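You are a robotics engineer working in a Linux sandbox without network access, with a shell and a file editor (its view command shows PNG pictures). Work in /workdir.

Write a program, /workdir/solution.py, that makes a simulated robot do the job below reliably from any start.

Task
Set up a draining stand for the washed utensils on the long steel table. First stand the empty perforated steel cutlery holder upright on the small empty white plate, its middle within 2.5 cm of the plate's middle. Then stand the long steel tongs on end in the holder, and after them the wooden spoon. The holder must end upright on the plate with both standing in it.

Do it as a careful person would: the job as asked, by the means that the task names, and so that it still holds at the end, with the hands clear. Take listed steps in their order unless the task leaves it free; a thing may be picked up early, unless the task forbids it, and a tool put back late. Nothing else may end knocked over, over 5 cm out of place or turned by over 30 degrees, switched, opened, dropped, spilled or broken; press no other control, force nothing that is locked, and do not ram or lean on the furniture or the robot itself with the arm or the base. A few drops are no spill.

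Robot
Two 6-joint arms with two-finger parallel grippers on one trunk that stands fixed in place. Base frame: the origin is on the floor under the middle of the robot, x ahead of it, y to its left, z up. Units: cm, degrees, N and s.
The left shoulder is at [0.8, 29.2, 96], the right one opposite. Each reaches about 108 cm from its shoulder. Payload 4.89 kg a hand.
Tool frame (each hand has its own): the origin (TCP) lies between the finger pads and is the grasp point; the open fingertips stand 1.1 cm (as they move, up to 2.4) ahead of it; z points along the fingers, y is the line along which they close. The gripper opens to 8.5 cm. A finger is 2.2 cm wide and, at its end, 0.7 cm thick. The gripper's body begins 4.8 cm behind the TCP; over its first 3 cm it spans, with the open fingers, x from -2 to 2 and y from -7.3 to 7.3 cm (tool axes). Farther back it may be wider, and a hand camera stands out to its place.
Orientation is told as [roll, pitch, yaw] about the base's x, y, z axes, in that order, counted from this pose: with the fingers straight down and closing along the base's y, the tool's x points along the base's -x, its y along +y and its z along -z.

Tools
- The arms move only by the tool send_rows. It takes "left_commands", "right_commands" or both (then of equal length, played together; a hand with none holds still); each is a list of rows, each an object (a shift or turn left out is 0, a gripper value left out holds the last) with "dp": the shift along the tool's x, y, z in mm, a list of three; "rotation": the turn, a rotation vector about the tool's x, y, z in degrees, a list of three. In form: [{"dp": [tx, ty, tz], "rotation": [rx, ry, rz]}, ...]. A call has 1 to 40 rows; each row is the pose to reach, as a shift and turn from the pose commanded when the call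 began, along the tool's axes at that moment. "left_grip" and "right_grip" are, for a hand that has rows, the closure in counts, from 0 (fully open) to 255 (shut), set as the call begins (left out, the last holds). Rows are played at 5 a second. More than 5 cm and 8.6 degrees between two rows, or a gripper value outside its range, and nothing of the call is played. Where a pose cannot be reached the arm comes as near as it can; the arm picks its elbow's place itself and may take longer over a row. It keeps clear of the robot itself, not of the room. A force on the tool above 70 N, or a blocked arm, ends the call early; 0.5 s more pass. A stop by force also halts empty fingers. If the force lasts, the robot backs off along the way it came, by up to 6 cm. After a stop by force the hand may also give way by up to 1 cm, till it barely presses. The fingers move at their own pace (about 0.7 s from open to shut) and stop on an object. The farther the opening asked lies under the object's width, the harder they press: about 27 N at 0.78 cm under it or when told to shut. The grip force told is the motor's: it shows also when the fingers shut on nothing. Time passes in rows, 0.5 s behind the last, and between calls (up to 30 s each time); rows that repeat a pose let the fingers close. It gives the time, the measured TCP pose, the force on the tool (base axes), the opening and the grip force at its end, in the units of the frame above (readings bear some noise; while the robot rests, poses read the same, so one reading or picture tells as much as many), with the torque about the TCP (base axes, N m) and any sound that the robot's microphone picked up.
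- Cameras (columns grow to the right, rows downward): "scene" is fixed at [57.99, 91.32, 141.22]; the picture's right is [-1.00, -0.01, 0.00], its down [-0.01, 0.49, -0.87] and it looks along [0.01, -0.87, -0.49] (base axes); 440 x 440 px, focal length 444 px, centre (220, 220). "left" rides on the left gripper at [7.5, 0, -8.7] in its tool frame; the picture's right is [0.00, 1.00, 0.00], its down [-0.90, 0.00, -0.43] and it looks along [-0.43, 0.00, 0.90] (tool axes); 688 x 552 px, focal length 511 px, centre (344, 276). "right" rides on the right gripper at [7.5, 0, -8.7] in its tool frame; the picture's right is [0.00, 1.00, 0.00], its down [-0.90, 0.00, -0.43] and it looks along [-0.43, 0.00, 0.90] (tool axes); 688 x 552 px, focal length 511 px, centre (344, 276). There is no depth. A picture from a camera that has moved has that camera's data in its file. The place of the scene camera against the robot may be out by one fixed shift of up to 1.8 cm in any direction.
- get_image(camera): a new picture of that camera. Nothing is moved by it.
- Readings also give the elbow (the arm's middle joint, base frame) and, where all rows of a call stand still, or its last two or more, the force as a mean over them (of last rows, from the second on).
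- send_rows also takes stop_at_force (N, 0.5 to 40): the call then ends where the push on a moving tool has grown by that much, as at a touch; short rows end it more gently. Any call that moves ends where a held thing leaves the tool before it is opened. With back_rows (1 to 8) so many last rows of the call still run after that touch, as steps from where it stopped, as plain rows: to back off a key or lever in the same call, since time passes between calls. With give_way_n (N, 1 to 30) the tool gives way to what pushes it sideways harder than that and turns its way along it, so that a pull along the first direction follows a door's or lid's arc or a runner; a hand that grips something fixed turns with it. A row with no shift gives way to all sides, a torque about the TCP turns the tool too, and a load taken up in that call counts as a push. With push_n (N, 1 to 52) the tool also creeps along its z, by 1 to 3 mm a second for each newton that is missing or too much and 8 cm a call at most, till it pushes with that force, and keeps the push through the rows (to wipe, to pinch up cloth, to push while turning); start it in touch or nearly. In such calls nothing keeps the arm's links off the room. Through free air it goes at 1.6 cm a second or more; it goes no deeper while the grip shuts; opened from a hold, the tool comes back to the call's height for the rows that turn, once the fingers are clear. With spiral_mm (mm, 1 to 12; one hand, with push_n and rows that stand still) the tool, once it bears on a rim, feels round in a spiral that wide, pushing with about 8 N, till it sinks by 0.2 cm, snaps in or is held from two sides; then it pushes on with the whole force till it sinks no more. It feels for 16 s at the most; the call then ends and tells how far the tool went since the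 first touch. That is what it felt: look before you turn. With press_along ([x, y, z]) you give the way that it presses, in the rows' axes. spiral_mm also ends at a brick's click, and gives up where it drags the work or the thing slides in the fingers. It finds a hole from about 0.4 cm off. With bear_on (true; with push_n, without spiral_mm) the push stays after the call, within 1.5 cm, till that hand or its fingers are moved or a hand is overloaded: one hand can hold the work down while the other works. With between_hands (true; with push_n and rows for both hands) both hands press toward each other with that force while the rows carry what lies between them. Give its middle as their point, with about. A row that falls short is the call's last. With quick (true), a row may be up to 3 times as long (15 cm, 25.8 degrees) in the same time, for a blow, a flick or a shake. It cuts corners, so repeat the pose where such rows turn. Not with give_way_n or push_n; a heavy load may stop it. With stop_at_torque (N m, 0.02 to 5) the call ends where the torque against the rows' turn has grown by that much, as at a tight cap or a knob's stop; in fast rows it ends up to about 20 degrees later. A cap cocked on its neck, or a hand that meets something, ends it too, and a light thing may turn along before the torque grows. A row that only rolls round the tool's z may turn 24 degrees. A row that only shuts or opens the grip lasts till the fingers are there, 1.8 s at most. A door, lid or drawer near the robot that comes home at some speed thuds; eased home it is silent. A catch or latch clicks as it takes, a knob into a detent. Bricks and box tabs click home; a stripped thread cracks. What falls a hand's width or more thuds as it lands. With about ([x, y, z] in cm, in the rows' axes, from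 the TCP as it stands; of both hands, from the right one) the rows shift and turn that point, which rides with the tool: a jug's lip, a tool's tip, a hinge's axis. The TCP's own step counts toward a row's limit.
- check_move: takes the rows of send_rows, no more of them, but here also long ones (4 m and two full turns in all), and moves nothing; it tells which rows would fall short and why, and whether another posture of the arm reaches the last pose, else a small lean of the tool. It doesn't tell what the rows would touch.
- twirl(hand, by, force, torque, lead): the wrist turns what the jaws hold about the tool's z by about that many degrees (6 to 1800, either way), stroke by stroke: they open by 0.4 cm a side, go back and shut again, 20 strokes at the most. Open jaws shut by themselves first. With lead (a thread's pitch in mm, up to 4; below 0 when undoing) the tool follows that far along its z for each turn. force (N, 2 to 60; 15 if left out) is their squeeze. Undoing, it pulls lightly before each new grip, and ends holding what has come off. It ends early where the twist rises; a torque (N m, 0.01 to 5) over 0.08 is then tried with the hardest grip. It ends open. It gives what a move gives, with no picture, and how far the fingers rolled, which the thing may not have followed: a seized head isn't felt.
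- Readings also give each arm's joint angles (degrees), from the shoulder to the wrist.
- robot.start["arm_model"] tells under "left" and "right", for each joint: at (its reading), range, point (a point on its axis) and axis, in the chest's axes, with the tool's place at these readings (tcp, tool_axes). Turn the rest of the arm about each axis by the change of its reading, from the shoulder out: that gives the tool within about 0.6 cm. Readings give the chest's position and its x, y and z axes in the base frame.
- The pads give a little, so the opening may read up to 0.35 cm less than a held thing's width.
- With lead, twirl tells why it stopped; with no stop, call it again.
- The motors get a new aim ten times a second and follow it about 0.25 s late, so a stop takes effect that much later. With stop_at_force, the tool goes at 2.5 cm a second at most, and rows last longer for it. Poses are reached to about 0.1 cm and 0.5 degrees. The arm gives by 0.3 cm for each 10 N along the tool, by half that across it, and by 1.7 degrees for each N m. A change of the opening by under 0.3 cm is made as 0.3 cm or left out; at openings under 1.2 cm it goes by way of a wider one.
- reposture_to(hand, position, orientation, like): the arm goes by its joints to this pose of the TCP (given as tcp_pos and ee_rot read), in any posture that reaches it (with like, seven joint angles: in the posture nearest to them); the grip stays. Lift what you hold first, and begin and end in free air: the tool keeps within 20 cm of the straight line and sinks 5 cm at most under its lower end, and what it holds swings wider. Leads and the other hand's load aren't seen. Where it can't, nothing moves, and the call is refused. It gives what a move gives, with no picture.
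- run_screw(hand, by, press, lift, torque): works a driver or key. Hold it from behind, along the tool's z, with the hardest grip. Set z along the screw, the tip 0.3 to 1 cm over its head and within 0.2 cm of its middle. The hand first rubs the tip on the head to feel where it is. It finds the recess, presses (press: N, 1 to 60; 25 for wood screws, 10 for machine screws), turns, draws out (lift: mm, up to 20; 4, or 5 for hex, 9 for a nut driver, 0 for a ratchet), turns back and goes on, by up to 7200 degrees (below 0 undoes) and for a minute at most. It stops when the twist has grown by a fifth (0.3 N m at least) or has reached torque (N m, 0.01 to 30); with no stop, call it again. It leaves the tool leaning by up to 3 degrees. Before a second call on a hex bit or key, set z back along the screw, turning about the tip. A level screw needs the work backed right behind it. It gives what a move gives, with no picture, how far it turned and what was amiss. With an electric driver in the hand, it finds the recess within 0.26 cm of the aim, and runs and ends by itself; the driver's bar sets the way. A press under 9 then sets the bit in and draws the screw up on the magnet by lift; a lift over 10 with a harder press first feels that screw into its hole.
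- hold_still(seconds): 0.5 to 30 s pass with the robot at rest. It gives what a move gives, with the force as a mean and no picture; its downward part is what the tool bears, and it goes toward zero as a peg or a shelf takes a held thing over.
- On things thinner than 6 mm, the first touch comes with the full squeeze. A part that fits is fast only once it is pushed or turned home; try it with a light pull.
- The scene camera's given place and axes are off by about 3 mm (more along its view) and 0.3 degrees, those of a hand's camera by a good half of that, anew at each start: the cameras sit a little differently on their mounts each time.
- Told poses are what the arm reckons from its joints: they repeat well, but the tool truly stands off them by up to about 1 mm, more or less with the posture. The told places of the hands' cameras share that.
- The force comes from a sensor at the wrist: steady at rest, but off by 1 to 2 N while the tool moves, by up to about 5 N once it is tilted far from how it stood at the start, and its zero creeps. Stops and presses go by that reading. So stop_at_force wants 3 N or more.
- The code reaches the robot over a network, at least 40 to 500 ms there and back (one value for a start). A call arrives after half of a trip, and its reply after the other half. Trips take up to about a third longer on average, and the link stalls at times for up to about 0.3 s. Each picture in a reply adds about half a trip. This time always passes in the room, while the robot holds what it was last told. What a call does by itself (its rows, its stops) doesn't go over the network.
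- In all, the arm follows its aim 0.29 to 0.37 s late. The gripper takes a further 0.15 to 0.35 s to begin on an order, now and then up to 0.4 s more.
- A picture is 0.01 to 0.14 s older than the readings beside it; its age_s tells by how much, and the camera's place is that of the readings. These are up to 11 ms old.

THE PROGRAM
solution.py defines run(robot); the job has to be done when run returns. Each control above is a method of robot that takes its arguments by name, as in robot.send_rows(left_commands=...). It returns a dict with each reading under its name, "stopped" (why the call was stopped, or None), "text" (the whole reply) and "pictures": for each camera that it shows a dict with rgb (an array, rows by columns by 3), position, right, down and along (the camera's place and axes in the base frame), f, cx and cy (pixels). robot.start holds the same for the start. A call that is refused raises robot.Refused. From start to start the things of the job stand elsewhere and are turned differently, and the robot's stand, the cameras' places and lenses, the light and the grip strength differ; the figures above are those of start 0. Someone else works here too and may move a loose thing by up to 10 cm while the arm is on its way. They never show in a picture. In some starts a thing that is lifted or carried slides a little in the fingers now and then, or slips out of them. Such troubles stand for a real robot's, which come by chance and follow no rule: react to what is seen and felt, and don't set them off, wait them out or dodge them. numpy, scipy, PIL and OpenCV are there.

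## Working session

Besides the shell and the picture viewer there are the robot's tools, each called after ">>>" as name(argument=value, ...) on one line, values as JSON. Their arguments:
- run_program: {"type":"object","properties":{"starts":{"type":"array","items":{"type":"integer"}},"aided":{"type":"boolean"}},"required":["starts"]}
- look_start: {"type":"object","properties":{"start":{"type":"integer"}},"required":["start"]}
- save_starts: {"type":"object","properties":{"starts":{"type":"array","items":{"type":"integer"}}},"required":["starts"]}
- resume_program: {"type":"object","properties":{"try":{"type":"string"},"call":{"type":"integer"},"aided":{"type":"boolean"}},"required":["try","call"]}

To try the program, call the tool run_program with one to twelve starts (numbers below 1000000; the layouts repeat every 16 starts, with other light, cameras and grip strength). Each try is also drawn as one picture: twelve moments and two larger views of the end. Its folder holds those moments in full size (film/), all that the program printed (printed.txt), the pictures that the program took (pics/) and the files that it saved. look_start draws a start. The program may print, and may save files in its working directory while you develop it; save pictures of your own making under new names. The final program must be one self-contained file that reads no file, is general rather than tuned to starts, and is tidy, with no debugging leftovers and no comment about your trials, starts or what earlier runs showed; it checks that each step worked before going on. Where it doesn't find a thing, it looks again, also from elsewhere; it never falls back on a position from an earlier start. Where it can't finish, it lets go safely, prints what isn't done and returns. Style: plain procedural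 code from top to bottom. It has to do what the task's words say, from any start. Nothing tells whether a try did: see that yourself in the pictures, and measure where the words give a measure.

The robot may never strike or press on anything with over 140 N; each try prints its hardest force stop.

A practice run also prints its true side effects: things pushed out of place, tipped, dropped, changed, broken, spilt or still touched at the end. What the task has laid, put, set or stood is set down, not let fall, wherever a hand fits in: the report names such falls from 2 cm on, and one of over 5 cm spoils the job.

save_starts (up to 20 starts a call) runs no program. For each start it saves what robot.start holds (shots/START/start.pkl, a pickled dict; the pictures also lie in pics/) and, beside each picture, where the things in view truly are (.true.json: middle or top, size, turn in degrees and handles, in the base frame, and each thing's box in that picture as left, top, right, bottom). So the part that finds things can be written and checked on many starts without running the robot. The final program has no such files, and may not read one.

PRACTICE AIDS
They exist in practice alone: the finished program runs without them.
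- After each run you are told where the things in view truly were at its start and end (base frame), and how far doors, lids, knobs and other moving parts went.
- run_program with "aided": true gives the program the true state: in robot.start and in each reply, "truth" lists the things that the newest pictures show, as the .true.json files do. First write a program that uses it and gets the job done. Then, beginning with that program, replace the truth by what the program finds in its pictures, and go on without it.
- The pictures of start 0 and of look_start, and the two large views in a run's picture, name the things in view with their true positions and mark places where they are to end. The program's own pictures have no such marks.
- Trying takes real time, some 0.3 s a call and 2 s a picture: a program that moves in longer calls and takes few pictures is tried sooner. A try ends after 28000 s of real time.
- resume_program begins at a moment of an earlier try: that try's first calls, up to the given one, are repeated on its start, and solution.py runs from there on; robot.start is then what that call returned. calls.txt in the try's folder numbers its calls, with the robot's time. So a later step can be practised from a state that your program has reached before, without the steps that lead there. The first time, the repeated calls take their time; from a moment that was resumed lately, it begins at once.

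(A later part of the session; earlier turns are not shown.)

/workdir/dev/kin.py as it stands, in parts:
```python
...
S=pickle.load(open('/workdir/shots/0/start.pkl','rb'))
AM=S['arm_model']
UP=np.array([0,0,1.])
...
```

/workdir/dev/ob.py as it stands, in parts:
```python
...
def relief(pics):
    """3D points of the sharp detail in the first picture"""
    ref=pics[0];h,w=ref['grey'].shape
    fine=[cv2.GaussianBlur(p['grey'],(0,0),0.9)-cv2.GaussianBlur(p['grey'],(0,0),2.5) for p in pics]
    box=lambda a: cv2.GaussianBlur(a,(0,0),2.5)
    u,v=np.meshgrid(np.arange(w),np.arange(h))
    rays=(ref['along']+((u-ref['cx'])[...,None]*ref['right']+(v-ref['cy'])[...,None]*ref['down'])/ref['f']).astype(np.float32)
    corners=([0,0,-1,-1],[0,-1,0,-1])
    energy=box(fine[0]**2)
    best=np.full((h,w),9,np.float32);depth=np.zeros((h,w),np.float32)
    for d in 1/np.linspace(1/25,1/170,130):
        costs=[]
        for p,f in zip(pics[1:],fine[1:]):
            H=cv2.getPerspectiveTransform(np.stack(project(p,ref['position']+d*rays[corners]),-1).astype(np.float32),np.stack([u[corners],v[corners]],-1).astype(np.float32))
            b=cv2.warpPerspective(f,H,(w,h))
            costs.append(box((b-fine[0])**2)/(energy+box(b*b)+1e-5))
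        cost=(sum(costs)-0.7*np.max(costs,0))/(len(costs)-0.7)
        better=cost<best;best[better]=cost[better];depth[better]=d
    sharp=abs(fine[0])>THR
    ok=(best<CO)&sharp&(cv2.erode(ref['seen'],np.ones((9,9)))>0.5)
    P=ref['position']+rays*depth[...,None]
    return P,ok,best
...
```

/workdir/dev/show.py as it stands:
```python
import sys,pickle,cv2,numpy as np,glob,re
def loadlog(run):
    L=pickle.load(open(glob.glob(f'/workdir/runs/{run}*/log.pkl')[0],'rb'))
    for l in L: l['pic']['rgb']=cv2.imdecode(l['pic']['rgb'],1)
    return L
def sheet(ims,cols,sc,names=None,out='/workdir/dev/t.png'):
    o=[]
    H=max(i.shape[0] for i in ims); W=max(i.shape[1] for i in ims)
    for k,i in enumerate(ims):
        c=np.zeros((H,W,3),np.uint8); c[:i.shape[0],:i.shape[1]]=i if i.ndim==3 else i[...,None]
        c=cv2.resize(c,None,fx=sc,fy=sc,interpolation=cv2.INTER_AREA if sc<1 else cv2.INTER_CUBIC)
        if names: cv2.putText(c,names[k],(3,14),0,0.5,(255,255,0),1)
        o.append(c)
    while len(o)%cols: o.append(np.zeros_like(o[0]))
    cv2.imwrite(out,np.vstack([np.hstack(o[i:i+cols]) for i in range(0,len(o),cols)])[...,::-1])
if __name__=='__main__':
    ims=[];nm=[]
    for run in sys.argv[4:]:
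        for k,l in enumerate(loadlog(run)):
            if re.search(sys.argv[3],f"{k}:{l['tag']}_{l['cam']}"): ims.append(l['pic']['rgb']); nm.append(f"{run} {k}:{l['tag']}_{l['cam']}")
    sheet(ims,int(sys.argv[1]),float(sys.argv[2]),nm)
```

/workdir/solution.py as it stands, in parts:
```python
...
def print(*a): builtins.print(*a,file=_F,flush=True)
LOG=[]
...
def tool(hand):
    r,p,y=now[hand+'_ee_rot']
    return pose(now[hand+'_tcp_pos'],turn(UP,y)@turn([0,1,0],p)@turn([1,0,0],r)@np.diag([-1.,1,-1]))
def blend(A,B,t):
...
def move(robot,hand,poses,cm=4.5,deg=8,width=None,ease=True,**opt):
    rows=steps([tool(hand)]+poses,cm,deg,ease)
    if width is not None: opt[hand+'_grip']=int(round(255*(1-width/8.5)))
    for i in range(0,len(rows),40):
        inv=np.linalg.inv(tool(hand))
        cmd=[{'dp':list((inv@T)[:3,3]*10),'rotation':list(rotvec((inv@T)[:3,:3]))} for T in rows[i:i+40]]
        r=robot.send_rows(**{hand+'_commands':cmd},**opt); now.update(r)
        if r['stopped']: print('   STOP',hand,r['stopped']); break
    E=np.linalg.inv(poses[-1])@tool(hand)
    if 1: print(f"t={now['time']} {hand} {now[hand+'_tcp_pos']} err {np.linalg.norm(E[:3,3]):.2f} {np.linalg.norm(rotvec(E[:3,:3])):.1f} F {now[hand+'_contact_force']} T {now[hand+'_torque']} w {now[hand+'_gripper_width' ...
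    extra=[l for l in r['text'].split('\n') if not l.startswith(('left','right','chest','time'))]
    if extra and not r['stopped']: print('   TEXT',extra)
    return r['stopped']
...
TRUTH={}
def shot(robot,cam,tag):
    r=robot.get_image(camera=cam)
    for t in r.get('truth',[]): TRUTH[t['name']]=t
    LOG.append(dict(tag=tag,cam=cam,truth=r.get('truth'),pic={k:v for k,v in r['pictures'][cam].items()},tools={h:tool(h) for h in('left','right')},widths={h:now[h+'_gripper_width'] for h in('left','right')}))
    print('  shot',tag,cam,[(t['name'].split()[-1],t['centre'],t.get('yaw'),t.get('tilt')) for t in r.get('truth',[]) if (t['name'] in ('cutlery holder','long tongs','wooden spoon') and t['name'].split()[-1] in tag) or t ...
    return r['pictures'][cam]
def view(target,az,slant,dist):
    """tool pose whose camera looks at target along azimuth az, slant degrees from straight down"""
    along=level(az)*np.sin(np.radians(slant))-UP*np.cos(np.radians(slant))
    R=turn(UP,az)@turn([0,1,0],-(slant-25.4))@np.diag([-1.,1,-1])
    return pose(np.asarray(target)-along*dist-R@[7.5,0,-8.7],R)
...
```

View /workdir/dev/t1.png

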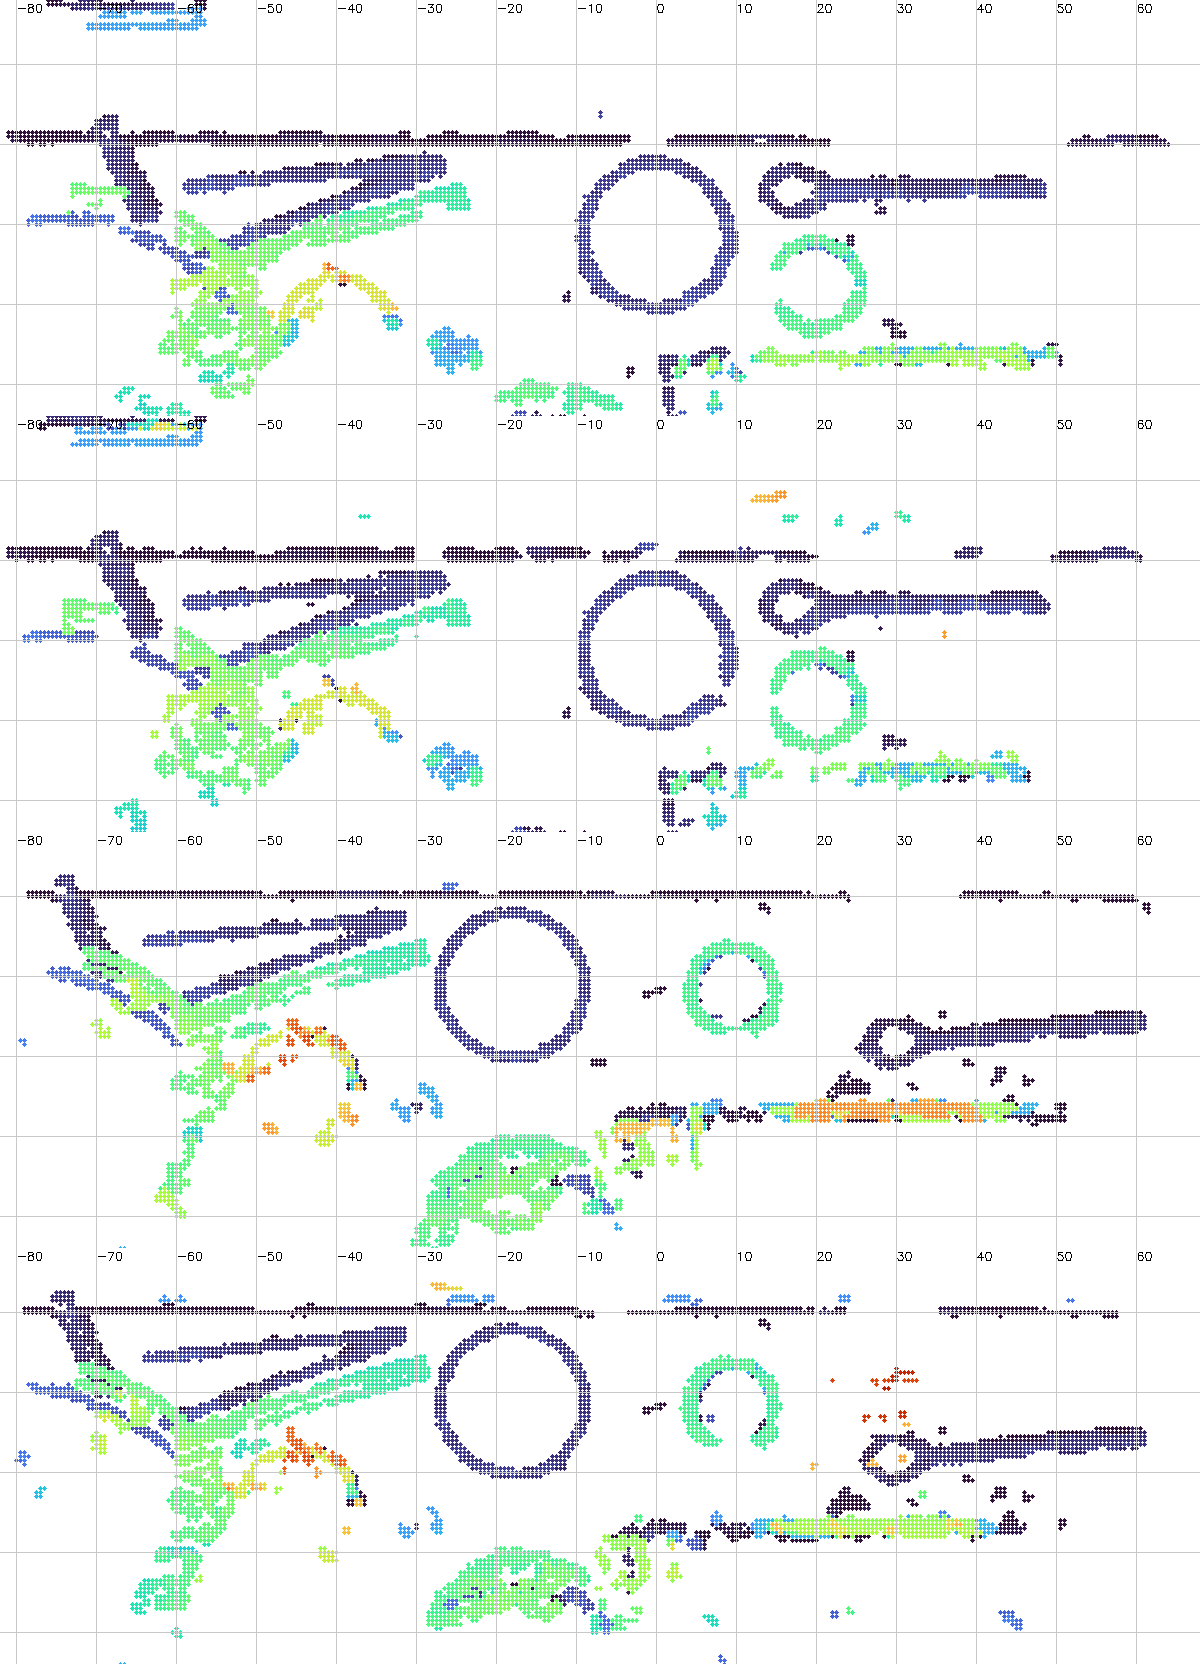

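```bash
cd /workdir/dev; cat > core.py <<'E'
"""Set up a draining stand: the cutlery holder on the plate, then the tongs and the spoon in the holder.

Units are cm and degrees; poses are 4 x 4 matrices in the base frame. Things are found by matching their outlines
to the edges in the hand cameras' pictures. What else stands on the table is measured by stereo and kept clear of.
"""
import itertools

import cv2
import numpy as np
from scipy import fft, ndimage
from scipy.spatial import cKDTree
from scipy.spatial.transform import Rotation

UP = np.array([0.0, 0.0, 1.0])
FINGERS_DOWN = np.diag([-1.0, 1.0, -1.0])
CAMERA = np.array([7.5, 0.0, -8.7])     # in the tool frame
CAMERA_TILT = 25.4
OPEN = 8.5
SIDE = {"left": 1, "right": -1}
OTHER = {"left": "right", "right": "left"}

TABLE = 85.0
CARRY = TABLE + 36                      # utensils are turned on end at this height
PLATE_WELL = 0.7                        # the plate's middle, over the table
HOLDER_DEPTH = 13.0                     # from the middle of the rim down to the floor inside
RIM = 5.45
TONGS_SPREAD = 7.0                      # each arm's angle to the middle line
SEEN = 0.27                             # least share of an outline that has to match

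now = {}                                # the robot's newest readings
world = {}                              # the things' poses, the table's front edge and the clutter
standing = []                           # the utensils that are in the holder
chance = np.random.default_rng(0)


# ---------------------------------------------------------------- geometry

def unit(v):
    return np.asarray(v, float) / np.linalg.norm(v, axis=-1, keepdims=True)


def level(azimuth):
    a = np.radians(azimuth)
    return np.stack([np.cos(a), np.sin(a), 0 * a], -1)


def heading(v):
    return np.degrees(np.arctan2(v[1], v[0]))


def turn(axis, degrees):
    return Rotation.from_rotvec(unit(axis) * degrees, degrees=True).as_matrix()


def rotvec(R):
    return Rotation.from_matrix(R).as_rotvec(degrees=True)


def pose(p, R=np.eye(3)):
    T = np.zeros(np.shape(p)[:-1] + (4, 4))
    T[..., :3, :3], T[..., :3, 3], T[..., 3, 3] = R, p, 1
    return T


def axes(x, z):
    """The rotation with this x axis and its z axis as near to z as can be."""
    y = unit(np.cross(z, x))
    return np.stack([unit(x), y, np.cross(unit(x), y)], -1)


def shifted(T, shift):
    return pose(T[:3, 3] + shift, T[:3, :3])


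def backed(T, distance):
    return shifted(T, -T[:3, 2] * distance)


def turned(T, point, axis, degrees):
    return pose(point, turn(axis, degrees)) @ shifted(T, -point)


def placed(T, points):
    return points @ np.swapaxes(T[..., :3, :3], -1, -2) + T[..., None, :3, 3]


def apart(A, B):
    """Horizontal distance between two poses."""
    return np.linalg.norm(A[:2, 3] - B[:2, 3])


def between(poses, cm, degrees, ease=False):
    """Small steps through the poses, without the first one."""
    steps = []
    for A, B in zip(poses, poses[1:]):
        shift, twist = B[:3, 3] - A[:3, 3], rotvec(A[:3, :3].T @ B[:3, :3])
        length = max(np.linalg.norm(shift) / cm, np.linalg.norm(twist) / degrees) * (1.5 if ease else 1)
        t = np.linspace(0, 1, int(length) + 2)[1:, None]
        t = t * t * (3 - 2 * t) if ease else t
        steps += list(pose(A[:3, 3] + t * shift, A[:3, :3] @ Rotation.from_rotvec(t * twist, degrees=True).as_matrix()))
    return steps


# ---------------------------------------------------------------- shapes of the things and of the hand

def outline(*lines):
    """Rows of (point, offset, direction) along lines of (x, y, z, offset); the offset is across the line of sight."""
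    rows = []
    for line in lines:
        line = np.array(line, float)
        for a, b in zip(line, line[1:]):
            n = max(1, round(np.linalg.norm(b[:3] - a[:3]) / 0.8))
            rows += [np.r_[a + (b - a) * (k + 0.5) / n, unit(b[:3] - a[:3])] for k in range(n)]
    return np.array(rows)


def ring(radius, z=0, offset=0):
    return [[*(radius * level(a))[:2], z, offset] for a in range(0, 361, 9)]


def tongs_lines():
    lines = []
    for arm, edge in itertools.product((1, -1), (1, -1)):
        for start, end, half in ((0.2, 24.3, 0.95), (24.3, 31.5, 1.3)):
            lines.append([[s, arm * (0.35 + s * np.tan(np.radians(TONGS_SPREAD))), edge * half, 0] for s in (start, end)])
    return lines


def spoon_bowl(z=0):
    half = [(27, 1.1), (29.5, 2.2), (31.3, 2.65), (33, 2), (34.4, 0.6)]
    return [[s, w, z, 0] for s, w in half + [(s, -w) for s, w in half[::-1]]]


# A round thing's origin is the middle of its rim. A utensil's origin is its foot, with x along it.
# "rest" is the height of the origin on the table, "pinch" the opening at which the fingers hold the thing.
SHAPES = {
    "plate": dict(
        edges=outline(ring(8.9)), body=outline(ring(8.9))[:, :3],
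        channel="grey", rest=1.75, tilt=0, yaws=[0], middle=0),
    "holder": dict(
        edges=outline(ring(RIM, 0, 0.25), ring(RIM, 0, -0.25)),
        body=outline(*[ring(5.6 - 0.075 * d, -d) for d in np.arange(0, 13.5, 1.2)])[:, :3],
        channel="grey", rest=13.3, tilt=0, yaws=[0], middle=0, pinch=(0.5, 1.3)),
    "tongs": dict(
        edges=outline(*tongs_lines()), body=outline(*tongs_lines())[:, :3],
        channel="grey", rest=0.95, tilt=0.7, yaws=np.arange(0, 360, 1.0), middle=16.5, pinch=(0.1, 0.6)),
    "spoon": dict(
        edges=outline([[0, 0, 0, 0.8], [27, 0, 0, 0.8]], [[0, 0, 0, -0.8], [27, 0, 0, -0.8]],
                      [[0, -0.8, 0, 0], [0, 0.8, 0, 0]], spoon_bowl()),
        body=outline(*[[[0, y, z, 0], [27, y, z, 0]] for y, z in ((0.8, 0), (-0.8, 0), (0, 0.8), (0, -0.8))],
                     spoon_bowl(0.6), spoon_bowl(-0.6))[:, :3],
        channel="wood", rest=0.8, tilt=0, yaws=np.arange(0, 360, 2.0), middle=17.8, pinch=(1.2, 2.0)),
}


def lying(name, x, y, yaw, base=TABLE):
    shape = SHAPES[name]
    return pose([x, y, base + shape["rest"]], turn(UP, yaw) @ turn([0, -1, 0], shape["tilt"]))


def middle(name, T):
    return T[:3, 3] + T[:3, 0] * SHAPES[name]["middle"]


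def hand_boxes(width):
    """Fingers, knuckles, body, camera and wrist as (x from, to, |y| from, to, z from, to) in the tool frame."""
    half = width / 2
    return np.array([
        [-1.2, 1.2, half - 0.1, half + 1.1, -1.6, 2.4 - width ** 2 / 60],
        [-2.0, 2.0, half - 0.1, half + 3.6, -4.8, -1.4],
        [-2.0, 2.0, 0, min(7.3, 5.8 + 0.35 * width), -9.6, -4.8],
        [-5.6, 4.0, 0, 4.0, -18, -8],
        [3.5, 9.9, 0, 1.8, -12, -7.8],
        [-6.0, 6.0, 0, 6.0, -30, -18]])


def hand_gap(poses, width, points):
    """The least distance between the points and the hand on its way through the poses."""
    boxes, gap = hand_boxes(width), 9.0
    for T in between(poses[:1] + poses, 1.5, 5):
        p = (points - T[:3, 3]) @ T[:3, :3]
        p[:, 1] = abs(p[:, 1])
        p = p[(abs(p[:, 0]) < 13) & (p[:, 1] < 11) & (p[:, 2] < 6), None]
        outside = np.maximum(np.maximum(boxes[:, 0::2] - p, p - boxes[:, 1::2]), 0)
        gap = np.linalg.norm(outside, axis=-1).min(initial=gap)
    return gap


def thing_gap(poses, name, tree):
    """The least distance between the tree's points and the thing on its way through the poses."""
    way = np.array(between(poses[:1] + poses, 1.0, 2.5))
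    return min(9.0, tree.query(placed(way, SHAPES[name]["body"]), distance_upper_bound=3)[0].min())


def obstacles(*but):
    things = [placed(world[name], SHAPES[name]["body"]) for name in SHAPES if name not in but and name in world]
    return np.vstack([world["clutter"]] + things)


# ---------------------------------------------------------------- moving

def tool(hand):
    R = Rotation.from_euler("xyz", now[hand + "_ee_rot"], degrees=True).as_matrix()
    return pose(now[hand + "_tcp_pos"], R @ FINGERS_DOWN)


def rows_for(hand, poses):
    relative = np.linalg.inv(tool(hand)) @ np.array(poses)
    return [{"dp": (T[:3, 3] * 10).tolist(), "rotation": rotvec(T[:3, :3]).tolist()} for T in relative]


def play(robot, hand, poses, width=None, **options):
    """Play the poses as rows; True if nothing stopped them."""
    if width is not None:
        options[hand + "_grip"] = round(255 * (1 - width / OPEN))
    for first in range(0, len(poses), 40):
        now.update(robot.send_rows(**{hand + "_commands": rows_for(hand, poses[first:first + 40])}, **options))
        if now["stopped"]:
            return False
    return True


def move(robot, hand, poses, cm=4.5, degrees=8, width=None):
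    """Go through free air, at so many cm and degrees a row at most; True if the hand arrived."""
    played = play(robot, hand, between([tool(hand)] + poses, cm, degrees, ease=True), width)
    return played and np.linalg.norm(tool(hand)[:3, 3] - poses[-1][:3, 3]) < 1


def feel(robot, hand, poses, cm, force):
    """Go slowly till the hand touches something; True if it did."""
    return not play(robot, hand, between([tool(hand)] + poses, cm, 2), stop_at_force=force)


def grip(robot, hand, width):
    play(robot, hand, [tool(hand)] * 6, width)


def holds(hand, name):
    least, most = SHAPES[name]["pinch"]
    return least < now[hand + "_gripper_width"] < most and now[hand + "_finger_force"] > 5


def reachable(robot, hand, poses):
    try:
        return "every row is in reach" in robot.check_move(**{hand + "_commands": rows_for(hand, poses)})["text"]
    except robot.Refused:
        return False


def outward(hand, point):
    """The azimuth of a point as seen from the foot of an arm."""
    return heading(point - np.array(now["arm_model"][hand]["point"][0]))


def park(robot, hand):
    move(robot, hand, [pose([44, 34 * SIDE[hand], CARRY + 4], FINGERS_DOWN)], width=OPEN)


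# ---------------------------------------------------------------- pictures

def viewpoint(target, azimuth, slant, distance):
    """The tool pose at which the camera looks at the target, slant degrees off straight down."""
    along = level(azimuth) * np.sin(np.radians(slant)) - UP * np.cos(np.radians(slant))
    R = turn(UP, azimuth) @ turn([0, -1, 0], slant - CAMERA_TILT) @ FINGERS_DOWN
    return pose(np.asarray(target) - along * distance - R @ CAMERA, R)


def project(picture, points):
    """Columns, rows and pixels per cm of points in a picture."""
    d = points - picture["position"]
    scale = picture["f"] / np.maximum(d @ picture["along"], 0.5)
    return picture["cx"] + scale * (d @ picture["right"]), picture["cy"] + scale * (d @ picture["down"]), scale


def sample(image, u, v):
    return cv2.remap(image, u.astype(np.float32), v.astype(np.float32), cv2.INTER_LINEAR)


def prepared(picture, T, width):
    """The picture with its brightness, its wood colour and a mask of what the hand's own fingers leave free."""
    rgb = picture["rgb"].astype(np.float32)
    r, g, b = cv2.split(cv2.GaussianBlur(rgb, (0, 0), 0.7))
    wood = np.minimum((r - b) / (r + b + 40), 2.5 * (r - g) / (r + g + 40))
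    free = np.ones(r.shape, np.float32)
    for box, side in itertools.product(hand_boxes(width)[:2], (1, -1)):
        corners = np.array(list(itertools.product(box[:2], side * box[2:4], box[4:])))
        pixels = np.stack(project(picture, placed(T, corners))[:2], -1)
        cv2.fillConvexPoly(free, cv2.convexHull(pixels.astype(np.int32)), 0)
    return dict(picture, grey=np.log(rgb.mean(2) + 15), wood=3 * np.clip(wood, 0.05, 0.3),
                free=cv2.erode(free, np.ones((7, 7)), borderValue=0))


def look(robot, hand, T=None):
    """A picture from the hand's camera, taken where the hand is or, with open fingers, at T."""
    if T is not None:
        move(robot, hand, [T], width=OPEN)
    picture = robot.get_image(camera=hand)["pictures"][hand]
    return prepared(picture, tool(hand), now[hand + "_gripper_width"])


def edge_field(image):
    """Edges as complex numbers: up to 1 in size, at twice the gradient's angle so that its sign doesn't count."""
    g = cv2.Sobel(image, cv2.CV_32F, 1, 0) + 1j * cv2.Sobel(image, cv2.CV_32F, 0, 1)
    return g * g / (abs(g) ** 2 + 0.25)


def search(pictures, name, base=TABLE, cell=0.125):
    """Poses at which the thing might rest anywhere on the table, the best first."""
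    shape = SHAPES[name]
    edges = shape["edges"][shape["edges"][:, 2] >= 0]
    x, y = np.meshgrid(np.arange(48, 104, cell), np.arange(-85, 80, cell))
    plane = np.stack([x, y, np.full_like(x, base + shape["rest"] + edges[0, 2])], -1)
    field, views = 0, 0.5
    for picture in pictures:
        u, v, _ = project(picture, plane)
        free = cv2.erode(sample(picture["free"], u, v), np.ones((3, 3))) > 0.99
        field = field + free * edge_field(sample(cv2.GaussianBlur(picture[shape["channel"]], (0, 0), 0.6), u, v))
        views = views + free
    field = ndimage.gaussian_filter(field / views, 1.2)[::2, ::2].astype(np.complex64)
    along = edges[:, 4] + 1j * edges[:, 5]
    spots = (edges[:, 0] + 1j * edges[:, 1] + 1j * along * edges[:, 3]) / (2 * cell)
    size = [fft.next_fast_len(n + int(abs(spots).max()) + 1) for n in field.shape]
    spectrum, peaks = fft.fft2(field, size), []
    for yaw in shape["yaws"]:
        spin = np.exp(1j * np.radians(yaw))
        at = np.round(spots * spin)
        stamp = np.zeros(size, np.complex64)
        np.add.at(stamp, (at.imag.astype(int), at.real.astype(int)), -(along * spin) ** 2)
        score = fft.ifft2(spectrum * fft.fft2(stamp).conj()).real[:field.shape[0], :field.shape[1]]
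        i, j = np.unravel_index(score.argmax(), score.shape)
        peaks.append((score[i, j], x[2 * i, 2 * j], y[2 * i, 2 * j], yaw))
    return np.array([lying(name, *peak[1:], base) for peak in sorted(peaks, reverse=True)[:4]])


def agreement(picture, name, poses, blur, above):
    """For each pose, how many points of the thing's outline lie on edges, and how many are in view."""
    shape = SHAPES[name]
    edges = shape["edges"]
    points = placed(poses, edges[:, :3])
    u, v, scale = project(picture, points)
    u_on, v_on, _ = project(picture, placed(poses, edges[:, :3] + 0.1 * edges[:, 4:]))
    along = np.exp(1j * np.arctan2(v_on - v, u_on - u))
    spots = u + 1j * v + 1j * along * edges[:, 3] * scale

    zoom = min(1.0, 11 * np.linalg.norm(points.mean((0, 1)) - picture["position"]) / picture["f"])
    image, free = [cv2.resize(picture[key], None, fx=zoom, fy=zoom, interpolation=cv2.INTER_AREA)
                   for key in (shape["channel"], "free")]
    field = ndimage.gaussian_filter(edge_field(cv2.GaussianBlur(image, (0, 0), 0.6)) * free, blur)
    found = sample(np.dstack([field.real, field.imag, free]).astype(np.float32),
                   (spots.real + 0.5) * zoom - 0.5, (spots.imag + 0.5) * zoom - 0.5)
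    found *= points[..., 2:] > above
    match = -((found[..., 0] - 1j * found[..., 1]) * along ** 2).real
    return match.sum(1), found[..., 2].sum(1)


def fit(pictures, name, guesses, spread, pivot=None, tries=300, above=0):
    """The pose near the guesses that suits the pictures best, and the share of the outline that matches in each.

    The spread is that of shifts along the thing's own axes and of turns about them, through the pivot.
    """
    pivot = pose([SHAPES[name]["middle"], 0, 0] if pivot is None else pivot)
    best = np.reshape(guesses, (-1, 4, 4))
    for blur, share in ((3, 1), (2.2, 0.5), (1.6, 0.25), (1.2, 0.12), (1.2, 0.05)):
        d = chance.normal(size=(tries, 6)) * spread * share
        nudges = pivot @ pose(d[:, :3], Rotation.from_rotvec(d[:, 3:], degrees=True).as_matrix()) @ np.linalg.inv(pivot)
        poses = np.vstack([best, best[chance.integers(len(best), size=tries)] @ nudges])
        match, visible = np.stack([agreement(picture, name, poses, blur, above) for picture in pictures], 1)
        order = np.argsort((0.1 * visible - match).sum(0))
        best = poses[order[:12]]
    match, visible = match[:, order[0]], visible[:, order[0]]
    return best[0], (match / (visible + 3))[visible > max(10, 0.3 * visible.max())]


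def refit(pictures, name, guesses):
    """The thing's pose if it rests near one of the guesses, else None."""
    T, shares = fit(pictures, name, guesses, [0.4, 0.4, 0, 0, 0, 1.2 if SHAPES[name]["middle"] else 0])
    return T if len(shares) and shares.mean() > SEEN else None


def find(pictures, name):
    """The pose of a thing that rests on the table, or of the holder on the plate; None if it isn't seen."""
    T = refit(pictures, name, search(pictures, name))
    if name == "holder" and T is not None and "plate" in world and apart(T, world["plate"]) < 6:
        T = refit(pictures, name, search(pictures, name, TABLE + PLATE_WELL))
    return T


def locate(robot, hand, name):
    """Look for a thing where it was last seen, then all along the table; True if it is found."""
    x = world["edge"] + 13
    last = middle(name, world[name])[1] if name in world else 30 * SIDE[hand]
    places = [(hand, last, 26), (hand, last, 42)]
    places += [(arm, y * SIDE[arm], 30) for arm in (hand, OTHER[hand]) for y in (5, 30, 55)]
    for arm, y, slant in places:
        if arm != hand and y == 5 * SIDE[arm]:
            park(robot, hand)
        pictures = [look(robot, arm, viewpoint([x, y + aside, TABLE + 4], 0, slant + aside, 50)) for aside in (5, -5)]
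        T = find(pictures, name)
        if T is not None:
            world[name] = T
            if arm != hand:
                park(robot, arm)
            return True
    return False


def relief(pictures):
    """Points on the sharp detail of the first picture, by stereo against the others."""
    first = pictures[0]
    fine = [cv2.GaussianBlur(p["grey"], (0, 0), 0.9) - cv2.GaussianBlur(p["grey"], (0, 0), 2.5) for p in pictures]
    v, u = np.indices(fine[0].shape)
    rays = first["along"] + ((u - first["cx"])[..., None] * first["right"]
                             + (v - first["cy"])[..., None] * first["down"]) / first["f"]
    corners = ([0, 0, -1, -1], [0, -1, 0, -1])
    frame = np.float32([u[corners], v[corners]]).T
    least, depth = np.full(u.shape, np.inf), np.zeros(u.shape)
    for distance in 1 / np.linspace(1 / 25, 1 / 170, 130):
        costs = []
        for picture, detail in zip(pictures[1:], fine[1:]):
            there = np.float32(project(picture, first["position"] + distance * rays[corners])[:2]).T
            warped = cv2.warpPerspective(detail, cv2.getPerspectiveTransform(there, frame), u.shape[::-1])
            costs.append(cv2.GaussianBlur((warped - fine[0]) ** 2, (0, 0), 2.5)
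                         / cv2.GaussianBlur(warped ** 2 + fine[0] ** 2 + 1e-5, (0, 0), 2.5))
        cost = (sum(costs) - 0.7 * np.max(costs, 0)) / (len(costs) - 0.7)
        depth[cost < least] = distance
        least = np.minimum(cost, least)
    sure = (least < 0.2) & (abs(fine[0]) > 0.025) & (cv2.erode(first["free"], np.ones((9, 9))) > 0.5)
    points = first["position"] + rays[sure] * depth[sure, None]
    points = points[points[:, 2] > TABLE - 0.8]
    return points[cKDTree(points).query_ball_point(points, 0.8, return_length=True) >= 15]


def survey(robot):
    """Find the table's edge, the four things and the clutter around them; gives the names of those not found."""
    pictures, clouds = [], []
    world["edge"] = 64.0
    for hand, y in (("right", -10), ("right", -45), ("left", 28)):
        V = viewpoint([world["edge"] + 15, y, TABLE], 0, 28, 58)
        shots = [look(robot, hand, shifted(V, [dx, dy, 0])) for dx, dy in ((0, 0), (3, -2), (1.5, 4), (-5, 2), (-2, -6))]
        clouds.append(relief(shots))
        pictures += shots[2:]
        flat = np.vstack(clouds)
        flat = flat[flat[:, 2] < TABLE + 0.4, 0]
        if len(flat) > 100:
            counts, bins = np.histogram(flat, np.arange(45, 85, 0.5))
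            world["edge"] = bins[np.convolve(counts, [1, 2, 1], "same").argmax()] + 0.25
    for name in SHAPES:
        T = find(pictures, name)
        if T is not None:
            world[name] = T
    missing = [name for name in SHAPES if name not in world and not locate(robot, "left", name)]

    points = np.unique(np.round(np.vstack(clouds) * 2), axis=0) / 2
    world["clutter"] = np.zeros((0, 3))
    own = cKDTree(obstacles()).query(points)[0] < 1.6
    world["clutter"] = points[~own & (points[:, 2] > TABLE + 1.2) & (points[:, 0] > world["edge"] - 3)]
    return missing


# ---------------------------------------------------------------- picking up

def reach_down(robot, hand, name, G, way_in, width):
    """Bring the open fingers round the thing, seeing on the way that it is still there; True if they are."""
    for distance in (15, 5, 0):
        if distance:
            arrived = move(robot, hand, [shifted(G, way_in * distance)], cm=3, width=width)
        elif name == "holder":
            arrived = not feel(robot, hand, [G], 0.4, 4)
        else:
            arrived = not feel(robot, hand, [shifted(G, way_in)], 0.4, 5)
            arrived = arrived and feel(robot, hand, [shifted(G, UP * 0.4), shifted(G, -UP * 0.7)], 0.08, 4)
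            arrived = arrived and tool(hand)[2, 3] < G[2, 3] + 0.45
            move(robot, hand, [shifted(tool(hand), UP * 0.2)])
        T = refit([look(robot, hand)], name, world[name])
        if not arrived or T is None:
            return False
        offset = middle(name, T) - middle(name, world[name])
        if abs(offset @ G[:3, 1]) > 0.8 or (distance == 15 and np.linalg.norm(offset) > 1.5):
            return False
        if distance:
            G = shifted(G, G[:3, 1] * [1, 1, 0] * (offset @ G[:3, 1]))
            world[name] = shifted(world[name], G[:3, 1] * [1, 1, 0] * (offset @ G[:3, 1]))
    return True


def back_out(robot, hand, way_in, distance):
    T = tool(hand)
    move(robot, hand, [shifted(T, way_in * 4)], cm=1.5)
    move(robot, hand, [shifted(T, way_in * distance)])


# ---------------------------------------------------------------- the holder

def rim_grip(hand, T, swing=0):
    """The tool pose that pinches the holder's wall on the arm's own side, the fingers tilted along the rim."""
    azimuth = outward(hand, T[:3, 3]) + swing
    ahead, out = level(azimuth), level(azimuth + 90 * SIDE[hand])
    wall = unit(-UP - 0.074 * out)
    z = wall * np.cos(np.radians(25)) + ahead * np.sin(np.radians(25))
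    return pose(T[:3, 3] + out * 5.42 + wall * 1.5 - z * 0.3, axes(z * (ahead @ z) - ahead, z))


def plate_view(hand):
    return viewpoint(world["plate"][:3, 3] + [0, -5 * SIDE[hand], 5], -45 * SIDE[hand], 40, 48)


def pick_holder(robot, hand):
    """Pinch the holder's rim; gives the swing of the grip, or None if the holder isn't held."""
    points = obstacles("holder")
    for swing in (0, 20, -20, 40, -40, 60, -60):
        G = rim_grip(hand, world["holder"], swing)
        way = [shifted(G, UP * 22), G]
        if hand_gap(way, 4.5, points) > 1 and reachable(robot, hand, way):
            break
    else:
        return None
    move(robot, hand, way[:1], width=4.5)
    if reach_down(robot, hand, "holder", G, UP, 4.5):
        grip(robot, hand, 0)
        if holds(hand, "holder"):
            return swing
        grip(robot, hand, 4.5)
    back_out(robot, hand, UP, CARRY - tool(hand)[2, 3])
    return None


def carry_holder(robot, hand, swing):
    """Carry the held holder over the plate and set it down there; False if it left the fingers on the way."""
    start = tool(hand)
    across = start[:3, 1] * [1, 1, 0]
    held = np.linalg.inv(start) @ pose(world["holder"][:3, 3], axes(np.cross(across, UP), UP))
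    if not move(robot, hand, [shifted(start, UP * 3.5)], cm=0.8):
        return False
    for _ in range(5):
        goal = lying("holder", *world["plate"][:2, 3], 0, TABLE + PLATE_WELL)
        across = rim_grip(hand, goal, swing)[:3, 1] * [1, 1, 0]
        G = pose(goal[:3, 3], axes(np.cross(across, UP), UP)) @ np.linalg.inv(held)
        T, over = tool(hand), shifted(G, UP * 3)
        if apart(T, over) < 0.6 and np.linalg.norm(rotvec(T[:3, :3].T @ over[:3, :3])) < 3:
            break
        way = [over]
        if thing_gap([T @ held, over @ held], "holder", cKDTree(world["clutter"])) < 1.5:
            way = [shifted(P, [world["edge"] + 10 - P[0, 3], 0, 0]) for P in (T, over)] + way
        move(robot, hand, way, cm=2, degrees=4)
        if not holds(hand, "holder"):
            return False
        picture = look(robot, OTHER[hand])
        world["plate"] = next(T for T in (find([picture], "plate"), world["plate"]) if T is not None)
        pivot = np.linalg.inv(held)[:3, 3]
        T, shares = fit([picture, look(robot, hand)], "holder", tool(hand) @ held, [0.8, 0.1, 0.5, 1, 4, 3], pivot, 800)
        if len(shares) and shares.mean() > SEEN:
            held = np.linalg.inv(tool(hand)) @ T
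    feel(robot, hand, [shifted(G, -UP * 1.5)], 0.12, 4)
    return True


def holder_offset(robot, hand):
    """Look at the holder and the plate with both hands; the distance between their middles, if both are seen."""
    pictures = [look(robot, arm, plate_view(arm)) for arm in (hand, OTHER[hand])]
    for name in ("plate", "holder"):
        T = find(pictures, name)
        if T is None:
            return np.inf
        world[name] = T
    return apart(world["holder"], world["plate"])


def stand_holder(robot):
    """Stand the holder on the middle of the plate; True if it stands there."""
    hand = "left" if world["holder"][1, 3] >= world["plate"][1, 3] - 6 else "right"
    for _ in range(6):
        move(robot, OTHER[hand], [plate_view(OTHER[hand])], width=OPEN)
        swing = pick_holder(robot, hand)
        if swing is not None:
            set_down = carry_holder(robot, hand, swing)
            grip(robot, hand, 3.5)
            back_out(robot, hand, UP, CARRY - tool(hand)[2, 3])
            if set_down and holder_offset(robot, hand) < 1.2:
                return True
        park(robot, OTHER[hand])
        if not locate(robot, hand, "holder"):
            return False
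    return holder_offset(robot, hand) < 2


# ---------------------------------------------------------------- the utensils

def rod_grip(name, T, arm, s, roll, width):
    """The tool pose that pinches a lying utensil s cm from its foot, and the utensil's pose in the shut fingers.

    The tongs are taken by one arm. The hand leans to the utensil's top, so that it points down once that stands.
    """
    splay = arm * TONGS_SPREAD if name == "tongs" else 0
    along = level(heading(T[:3, 0]) + splay)
    point = T[:3, 3] + along * s + T[:3, 1] * 0.05 * splay
    z = -along * np.sin(np.radians(20)) - UP * np.cos(np.radians(20))
    R = turn(along, roll) @ axes(z * (along @ z) - along, z)
    lowest = 1.1 * abs(R[2, 0]) + (width / 2 + 0.7) * abs(R[2, 1])
    G = pose(point - R[:, 2] * (2.4 + (TABLE + lowest - point[2]) / -R[2, 2]), R)
    return G, point, along


def way_out(name, G, held, T):
    """Hand poses that draw a pinched utensil out from under things and lift it, or None."""
    points = obstacles(name)
    points = points[np.linalg.norm(points[:, :2] - G[:2, 3], axis=1) < 38]
    tree = cKDTree(points)
    overhead = cKDTree(points[points[:, 2] > TABLE + 2.5, :2])
    options = []
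    for dx, dy, yaw in itertools.product(np.arange(-12, 3.1, 1), np.arange(-10, 12.1, 2), range(-20, 21, 4)):
        low = shifted(turned(T, G[:3, 3], UP, yaw), [dx, dy, 2.6])
        gap = overhead.query(placed(low, SHAPES[name]["body"][::2])[:, :2], distance_upper_bound=4)[0].min()
        inside = middle(name, low)[0] - world["edge"]
        if gap > 1.2 and inside > min(3.5, middle(name, T)[0] - world["edge"]):
            cost = 0.3 * np.hypot(dx, dy) + 0.05 * abs(yaw) + 1.2 * max(0, 6.5 - inside) - 3 * min(gap, 2.2)
            options.append((cost, len(options), low))
    for _, _, low in sorted(options)[:40]:
        L = low @ np.linalg.inv(held)
        way = [shifted(G, UP * 2.4), L, shifted(L, UP * (CARRY - L[2, 3]))]
        if thing_gap([P @ held for P in way], name, tree) > 0.7 and hand_gap([G] + way, 1, points) > 0.8:
            return way
    return None


def plan_pick(robot, hand, name):
    """A grip on the lying utensil and a way out for it. With a steep roll it only serves to shift the utensil."""
    T, points = world[name], obstacles(name)
    best, width, arms = (18.5, 2.4, (1, -1)) if name == "tongs" else (19.5, 3.6, (0,))
    options = []
    for arm, s, roll in itertools.product(arms, (0, 1.5, -1.5, 3, -4, -7), (0, 5, 10, 15, 24, 32, 40)):
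        for sign in (1, -1) if roll else (1,):
            only_shift = roll > 15 or s < -2
            opening = width - 0.7 * only_shift
            G, point, along = rod_grip(name, T, arm, best + s, sign * roll, opening)
            cost = 0.5 * abs(s) + 0.2 * roll + 4 * only_shift + 0.1 * point[0]
            options.append((cost, len(options), G, point, along, sign * roll, opening, only_shift))
    for _, _, G, point, along, roll, opening, only_shift in sorted(options):
        if hand_gap([backed(G, 30), backed(G, 2.5)], opening, points) < 0.9 or hand_gap([G], opening, points) < 0.5:
            continue
        held = np.linalg.inv(shifted(G, UP * 0.15)) @ turned(T, point, along, roll)
        way = way_out(name, G, held, T)
        if way and reachable(robot, hand, [backed(G, 30), G] + way):
            return G, opening, held, way, only_shift
    return None


def lay_back(robot, hand, way):
    """Take the held utensil back along the way it was lifted, lay it on the table and let go."""
    move(robot, hand, [way[2]], cm=3, degrees=6)
    if not feel(robot, hand, [way[1]], 0.5, 5):
        feel(robot, hand, [shifted(way[1], -UP * 4)], 0.12, 4)
    grip(robot, hand, now[hand + "_gripper_width"] + 1.5)
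    back_out(robot, hand, UP, CARRY - tool(hand)[2, 3])


def pick_utensil(robot, hand, name):
    """Pinch the lying utensil and lift it clear; gives its pose in the hand and the way it went, or None."""
    plan = plan_pick(robot, hand, name)
    if plan is None:
        return None
    G, opening, held, way, only_shift = plan
    move(robot, hand, [backed(G, 30)], width=opening)
    if reach_down(robot, hand, name, G, -G[:3, 2], opening):
        grip(robot, hand, 0)
    if not holds(hand, name):
        grip(robot, hand, opening)
        back_out(robot, hand, -G[:3, 2], 30)
        return None
    move(robot, hand, way[:2], cm=0.8, degrees=3)
    if only_shift and holds(hand, name):
        lay_back(robot, hand, [way[1]] * 3)
        return None
    if holds(hand, name):
        move(robot, hand, [shifted(way[1], UP * 5)], cm=0.8)
    if holds(hand, name):
        move(robot, hand, way[2:], cm=2.5)
    if holds(hand, name):
        return held, way
    rest = [P for P in way[1:] if P[2, 3] > tool(hand)[2, 3] - 0.5]
    move(robot, hand, rest or way[2:], cm=2.5)
    return None


def upright(name, held, foot, mouth, azimuth):
    """The utensil's pose from its foot through a point of the holder's mouth, held from the given azimuth."""
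    side = -np.linalg.inv(held)[2, 2] * level(azimuth)
    return pose(foot, axes(mouth - foot, side))


def stand_options(hand, name):
    """Ways to put a utensil in: cost, then foot, entry and resting point at the rim, then the hand's azimuth."""
    rim = world["holder"][:3, 3]
    floor, radial = rim - UP * HOLDER_DEPTH, outward(hand, rim)
    for swing in (0, 12, -12, 24, -24, 36, -36):
        azimuth = radial + swing
        if name == "tongs":
            d = level(azimuth)
            yield 0.03 * abs(swing - 12 * SIDE[hand]), floor + 1.9 * d, rim + 1.0 * d, rim + 3.45 * d, azimuth
            continue
        for lean, aside in itertools.product(range(0, 360, 15), (0, 1.2, -1.2, 2.2, -2.2)):
            d, off = level(lean), level(lean + 90) * aside
            back, front = np.sqrt(2.9 ** 2 - aside ** 2), np.sqrt(3.9 ** 2 - aside ** 2)
            yield (0.02 * abs(swing) + 0.5 * abs(aside), floor + off - back * d, rim + off + (front - 2.5) * d,
                   rim + off + front * d, azimuth)


def stand_way(name, held, option):
    """Hand poses from over the holder's mouth down to where the utensil leans on the rim."""
    _, foot, entry, rest, azimuth = option
    going_in, resting = upright(name, held, foot, entry, azimuth), upright(name, held, foot, rest, azimuth)
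    way = [shifted(going_in, (entry - foot) * 1.3), shifted(going_in, (entry - foot) * 0.3), shifted(resting, UP * 1.5), resting]
    return [T @ np.linalg.inv(held) for T in way]


def plan_stand(robot, hand, name, held, tried):
    """The way in that keeps the hand and the utensil best clear of the rim, the other utensil and the clutter."""
    near = obstacles(name, "holder", "plate")
    near = near[np.linalg.norm(near[:, :2] - world["holder"][:2, 3], axis=1) < 40]
    tree = cKDTree(near)
    points = np.vstack([near, placed(world["holder"], SHAPES["holder"]["body"])])
    ranked = []
    for option in stand_options(hand, name):
        way = stand_way(name, held, option)
        if way[-1][2, 2] < -0.15 and all(np.linalg.norm(option[1] - foot) > 1.5 for foot in tried):
            gap = thing_gap([T @ held for T in way], name, tree)
            ranked.append((option[0] - 4 * min(gap, 1.5), len(ranked), gap, option, way))
    checked = []
    for cost, index, gap, option, way in sorted(ranked)[:40]:
        room = hand_gap(way + [backed(way[-1], 8)], SHAPES[name]["pinch"][1] + 0.8, points)
        if gap > 0.15 and room > 0.3:
            checked.append((cost - 3 * min(room, 1.5), index, option, way))
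    return next((option for _, _, option, way in sorted(checked) if reachable(robot, hand, way)), None)


def side_view(hand):
    """Where the free hand watches from, square to the hand that works."""
    rim = world["holder"][:3, 3]
    return viewpoint(rim + UP * 12, outward(OTHER[hand], rim) - 90 * SIDE[hand], 62, 54)


def in_hand(picture, hand, name, held):
    """The utensil's pose in the fingers as the picture shows it, or as before if it isn't made out."""
    pivot = np.linalg.inv(held)[:3, 3]
    above = world["holder"][2, 3]
    T, shares = fit([picture], name, tool(hand) @ held, [1.5, 0.05, 0.3, 2, 6, 0.5], pivot, 1500, above)
    return np.linalg.inv(tool(hand)) @ T if len(shares) and shares.mean() > SEEN else held


def put_in(robot, hand, name, held):
    """Stand the held utensil in the holder and let go; False if it is still in the hand."""
    tried = []
    for _ in range(4):
        option = plan_stand(robot, hand, name, held, tried)
        if option is None:
            return False
        move(robot, hand, [shifted(stand_way(name, held, option)[0], UP * 2)], cm=2.5, degrees=5)
        if not holds(hand, name):
            return True
        picture = look(robot, OTHER[hand])
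        holder = refit([picture], "holder", world["holder"])
        if holder is None:
            return False
        moved = apart(holder, world["holder"]) > 0.8
        world["holder"] = holder if moved else world["holder"]
        before, held = held, in_hand(picture, hand, name, held)
        if moved or np.linalg.norm(held[:3, 3] - before[:3, 3]) > 2.5:
            continue

        way = stand_way(name, held, option)
        move(robot, hand, way[:1], cm=1, degrees=3)
        if not feel(robot, hand, way[1:3], 0.45, 4):
            feel(robot, hand, [shifted(way[3], -UP * 2)], 0.08, 3)
        if holds(hand, name) and (tool(hand) @ held)[2, 3] > option[1][2] + 0.8:
            held = in_hand(look(robot, OTHER[hand]), hand, name, held)
        if holds(hand, name) and (tool(hand) @ held)[2, 3] > option[1][2] + 1.3:
            tried.append(option[1])
            move(robot, hand, [P for P in way[1::-1] if P[2, 3] > tool(hand)[2, 3]] or way[:1], cm=1.5, degrees=3)
            continue

        world[name] = tool(hand) @ held
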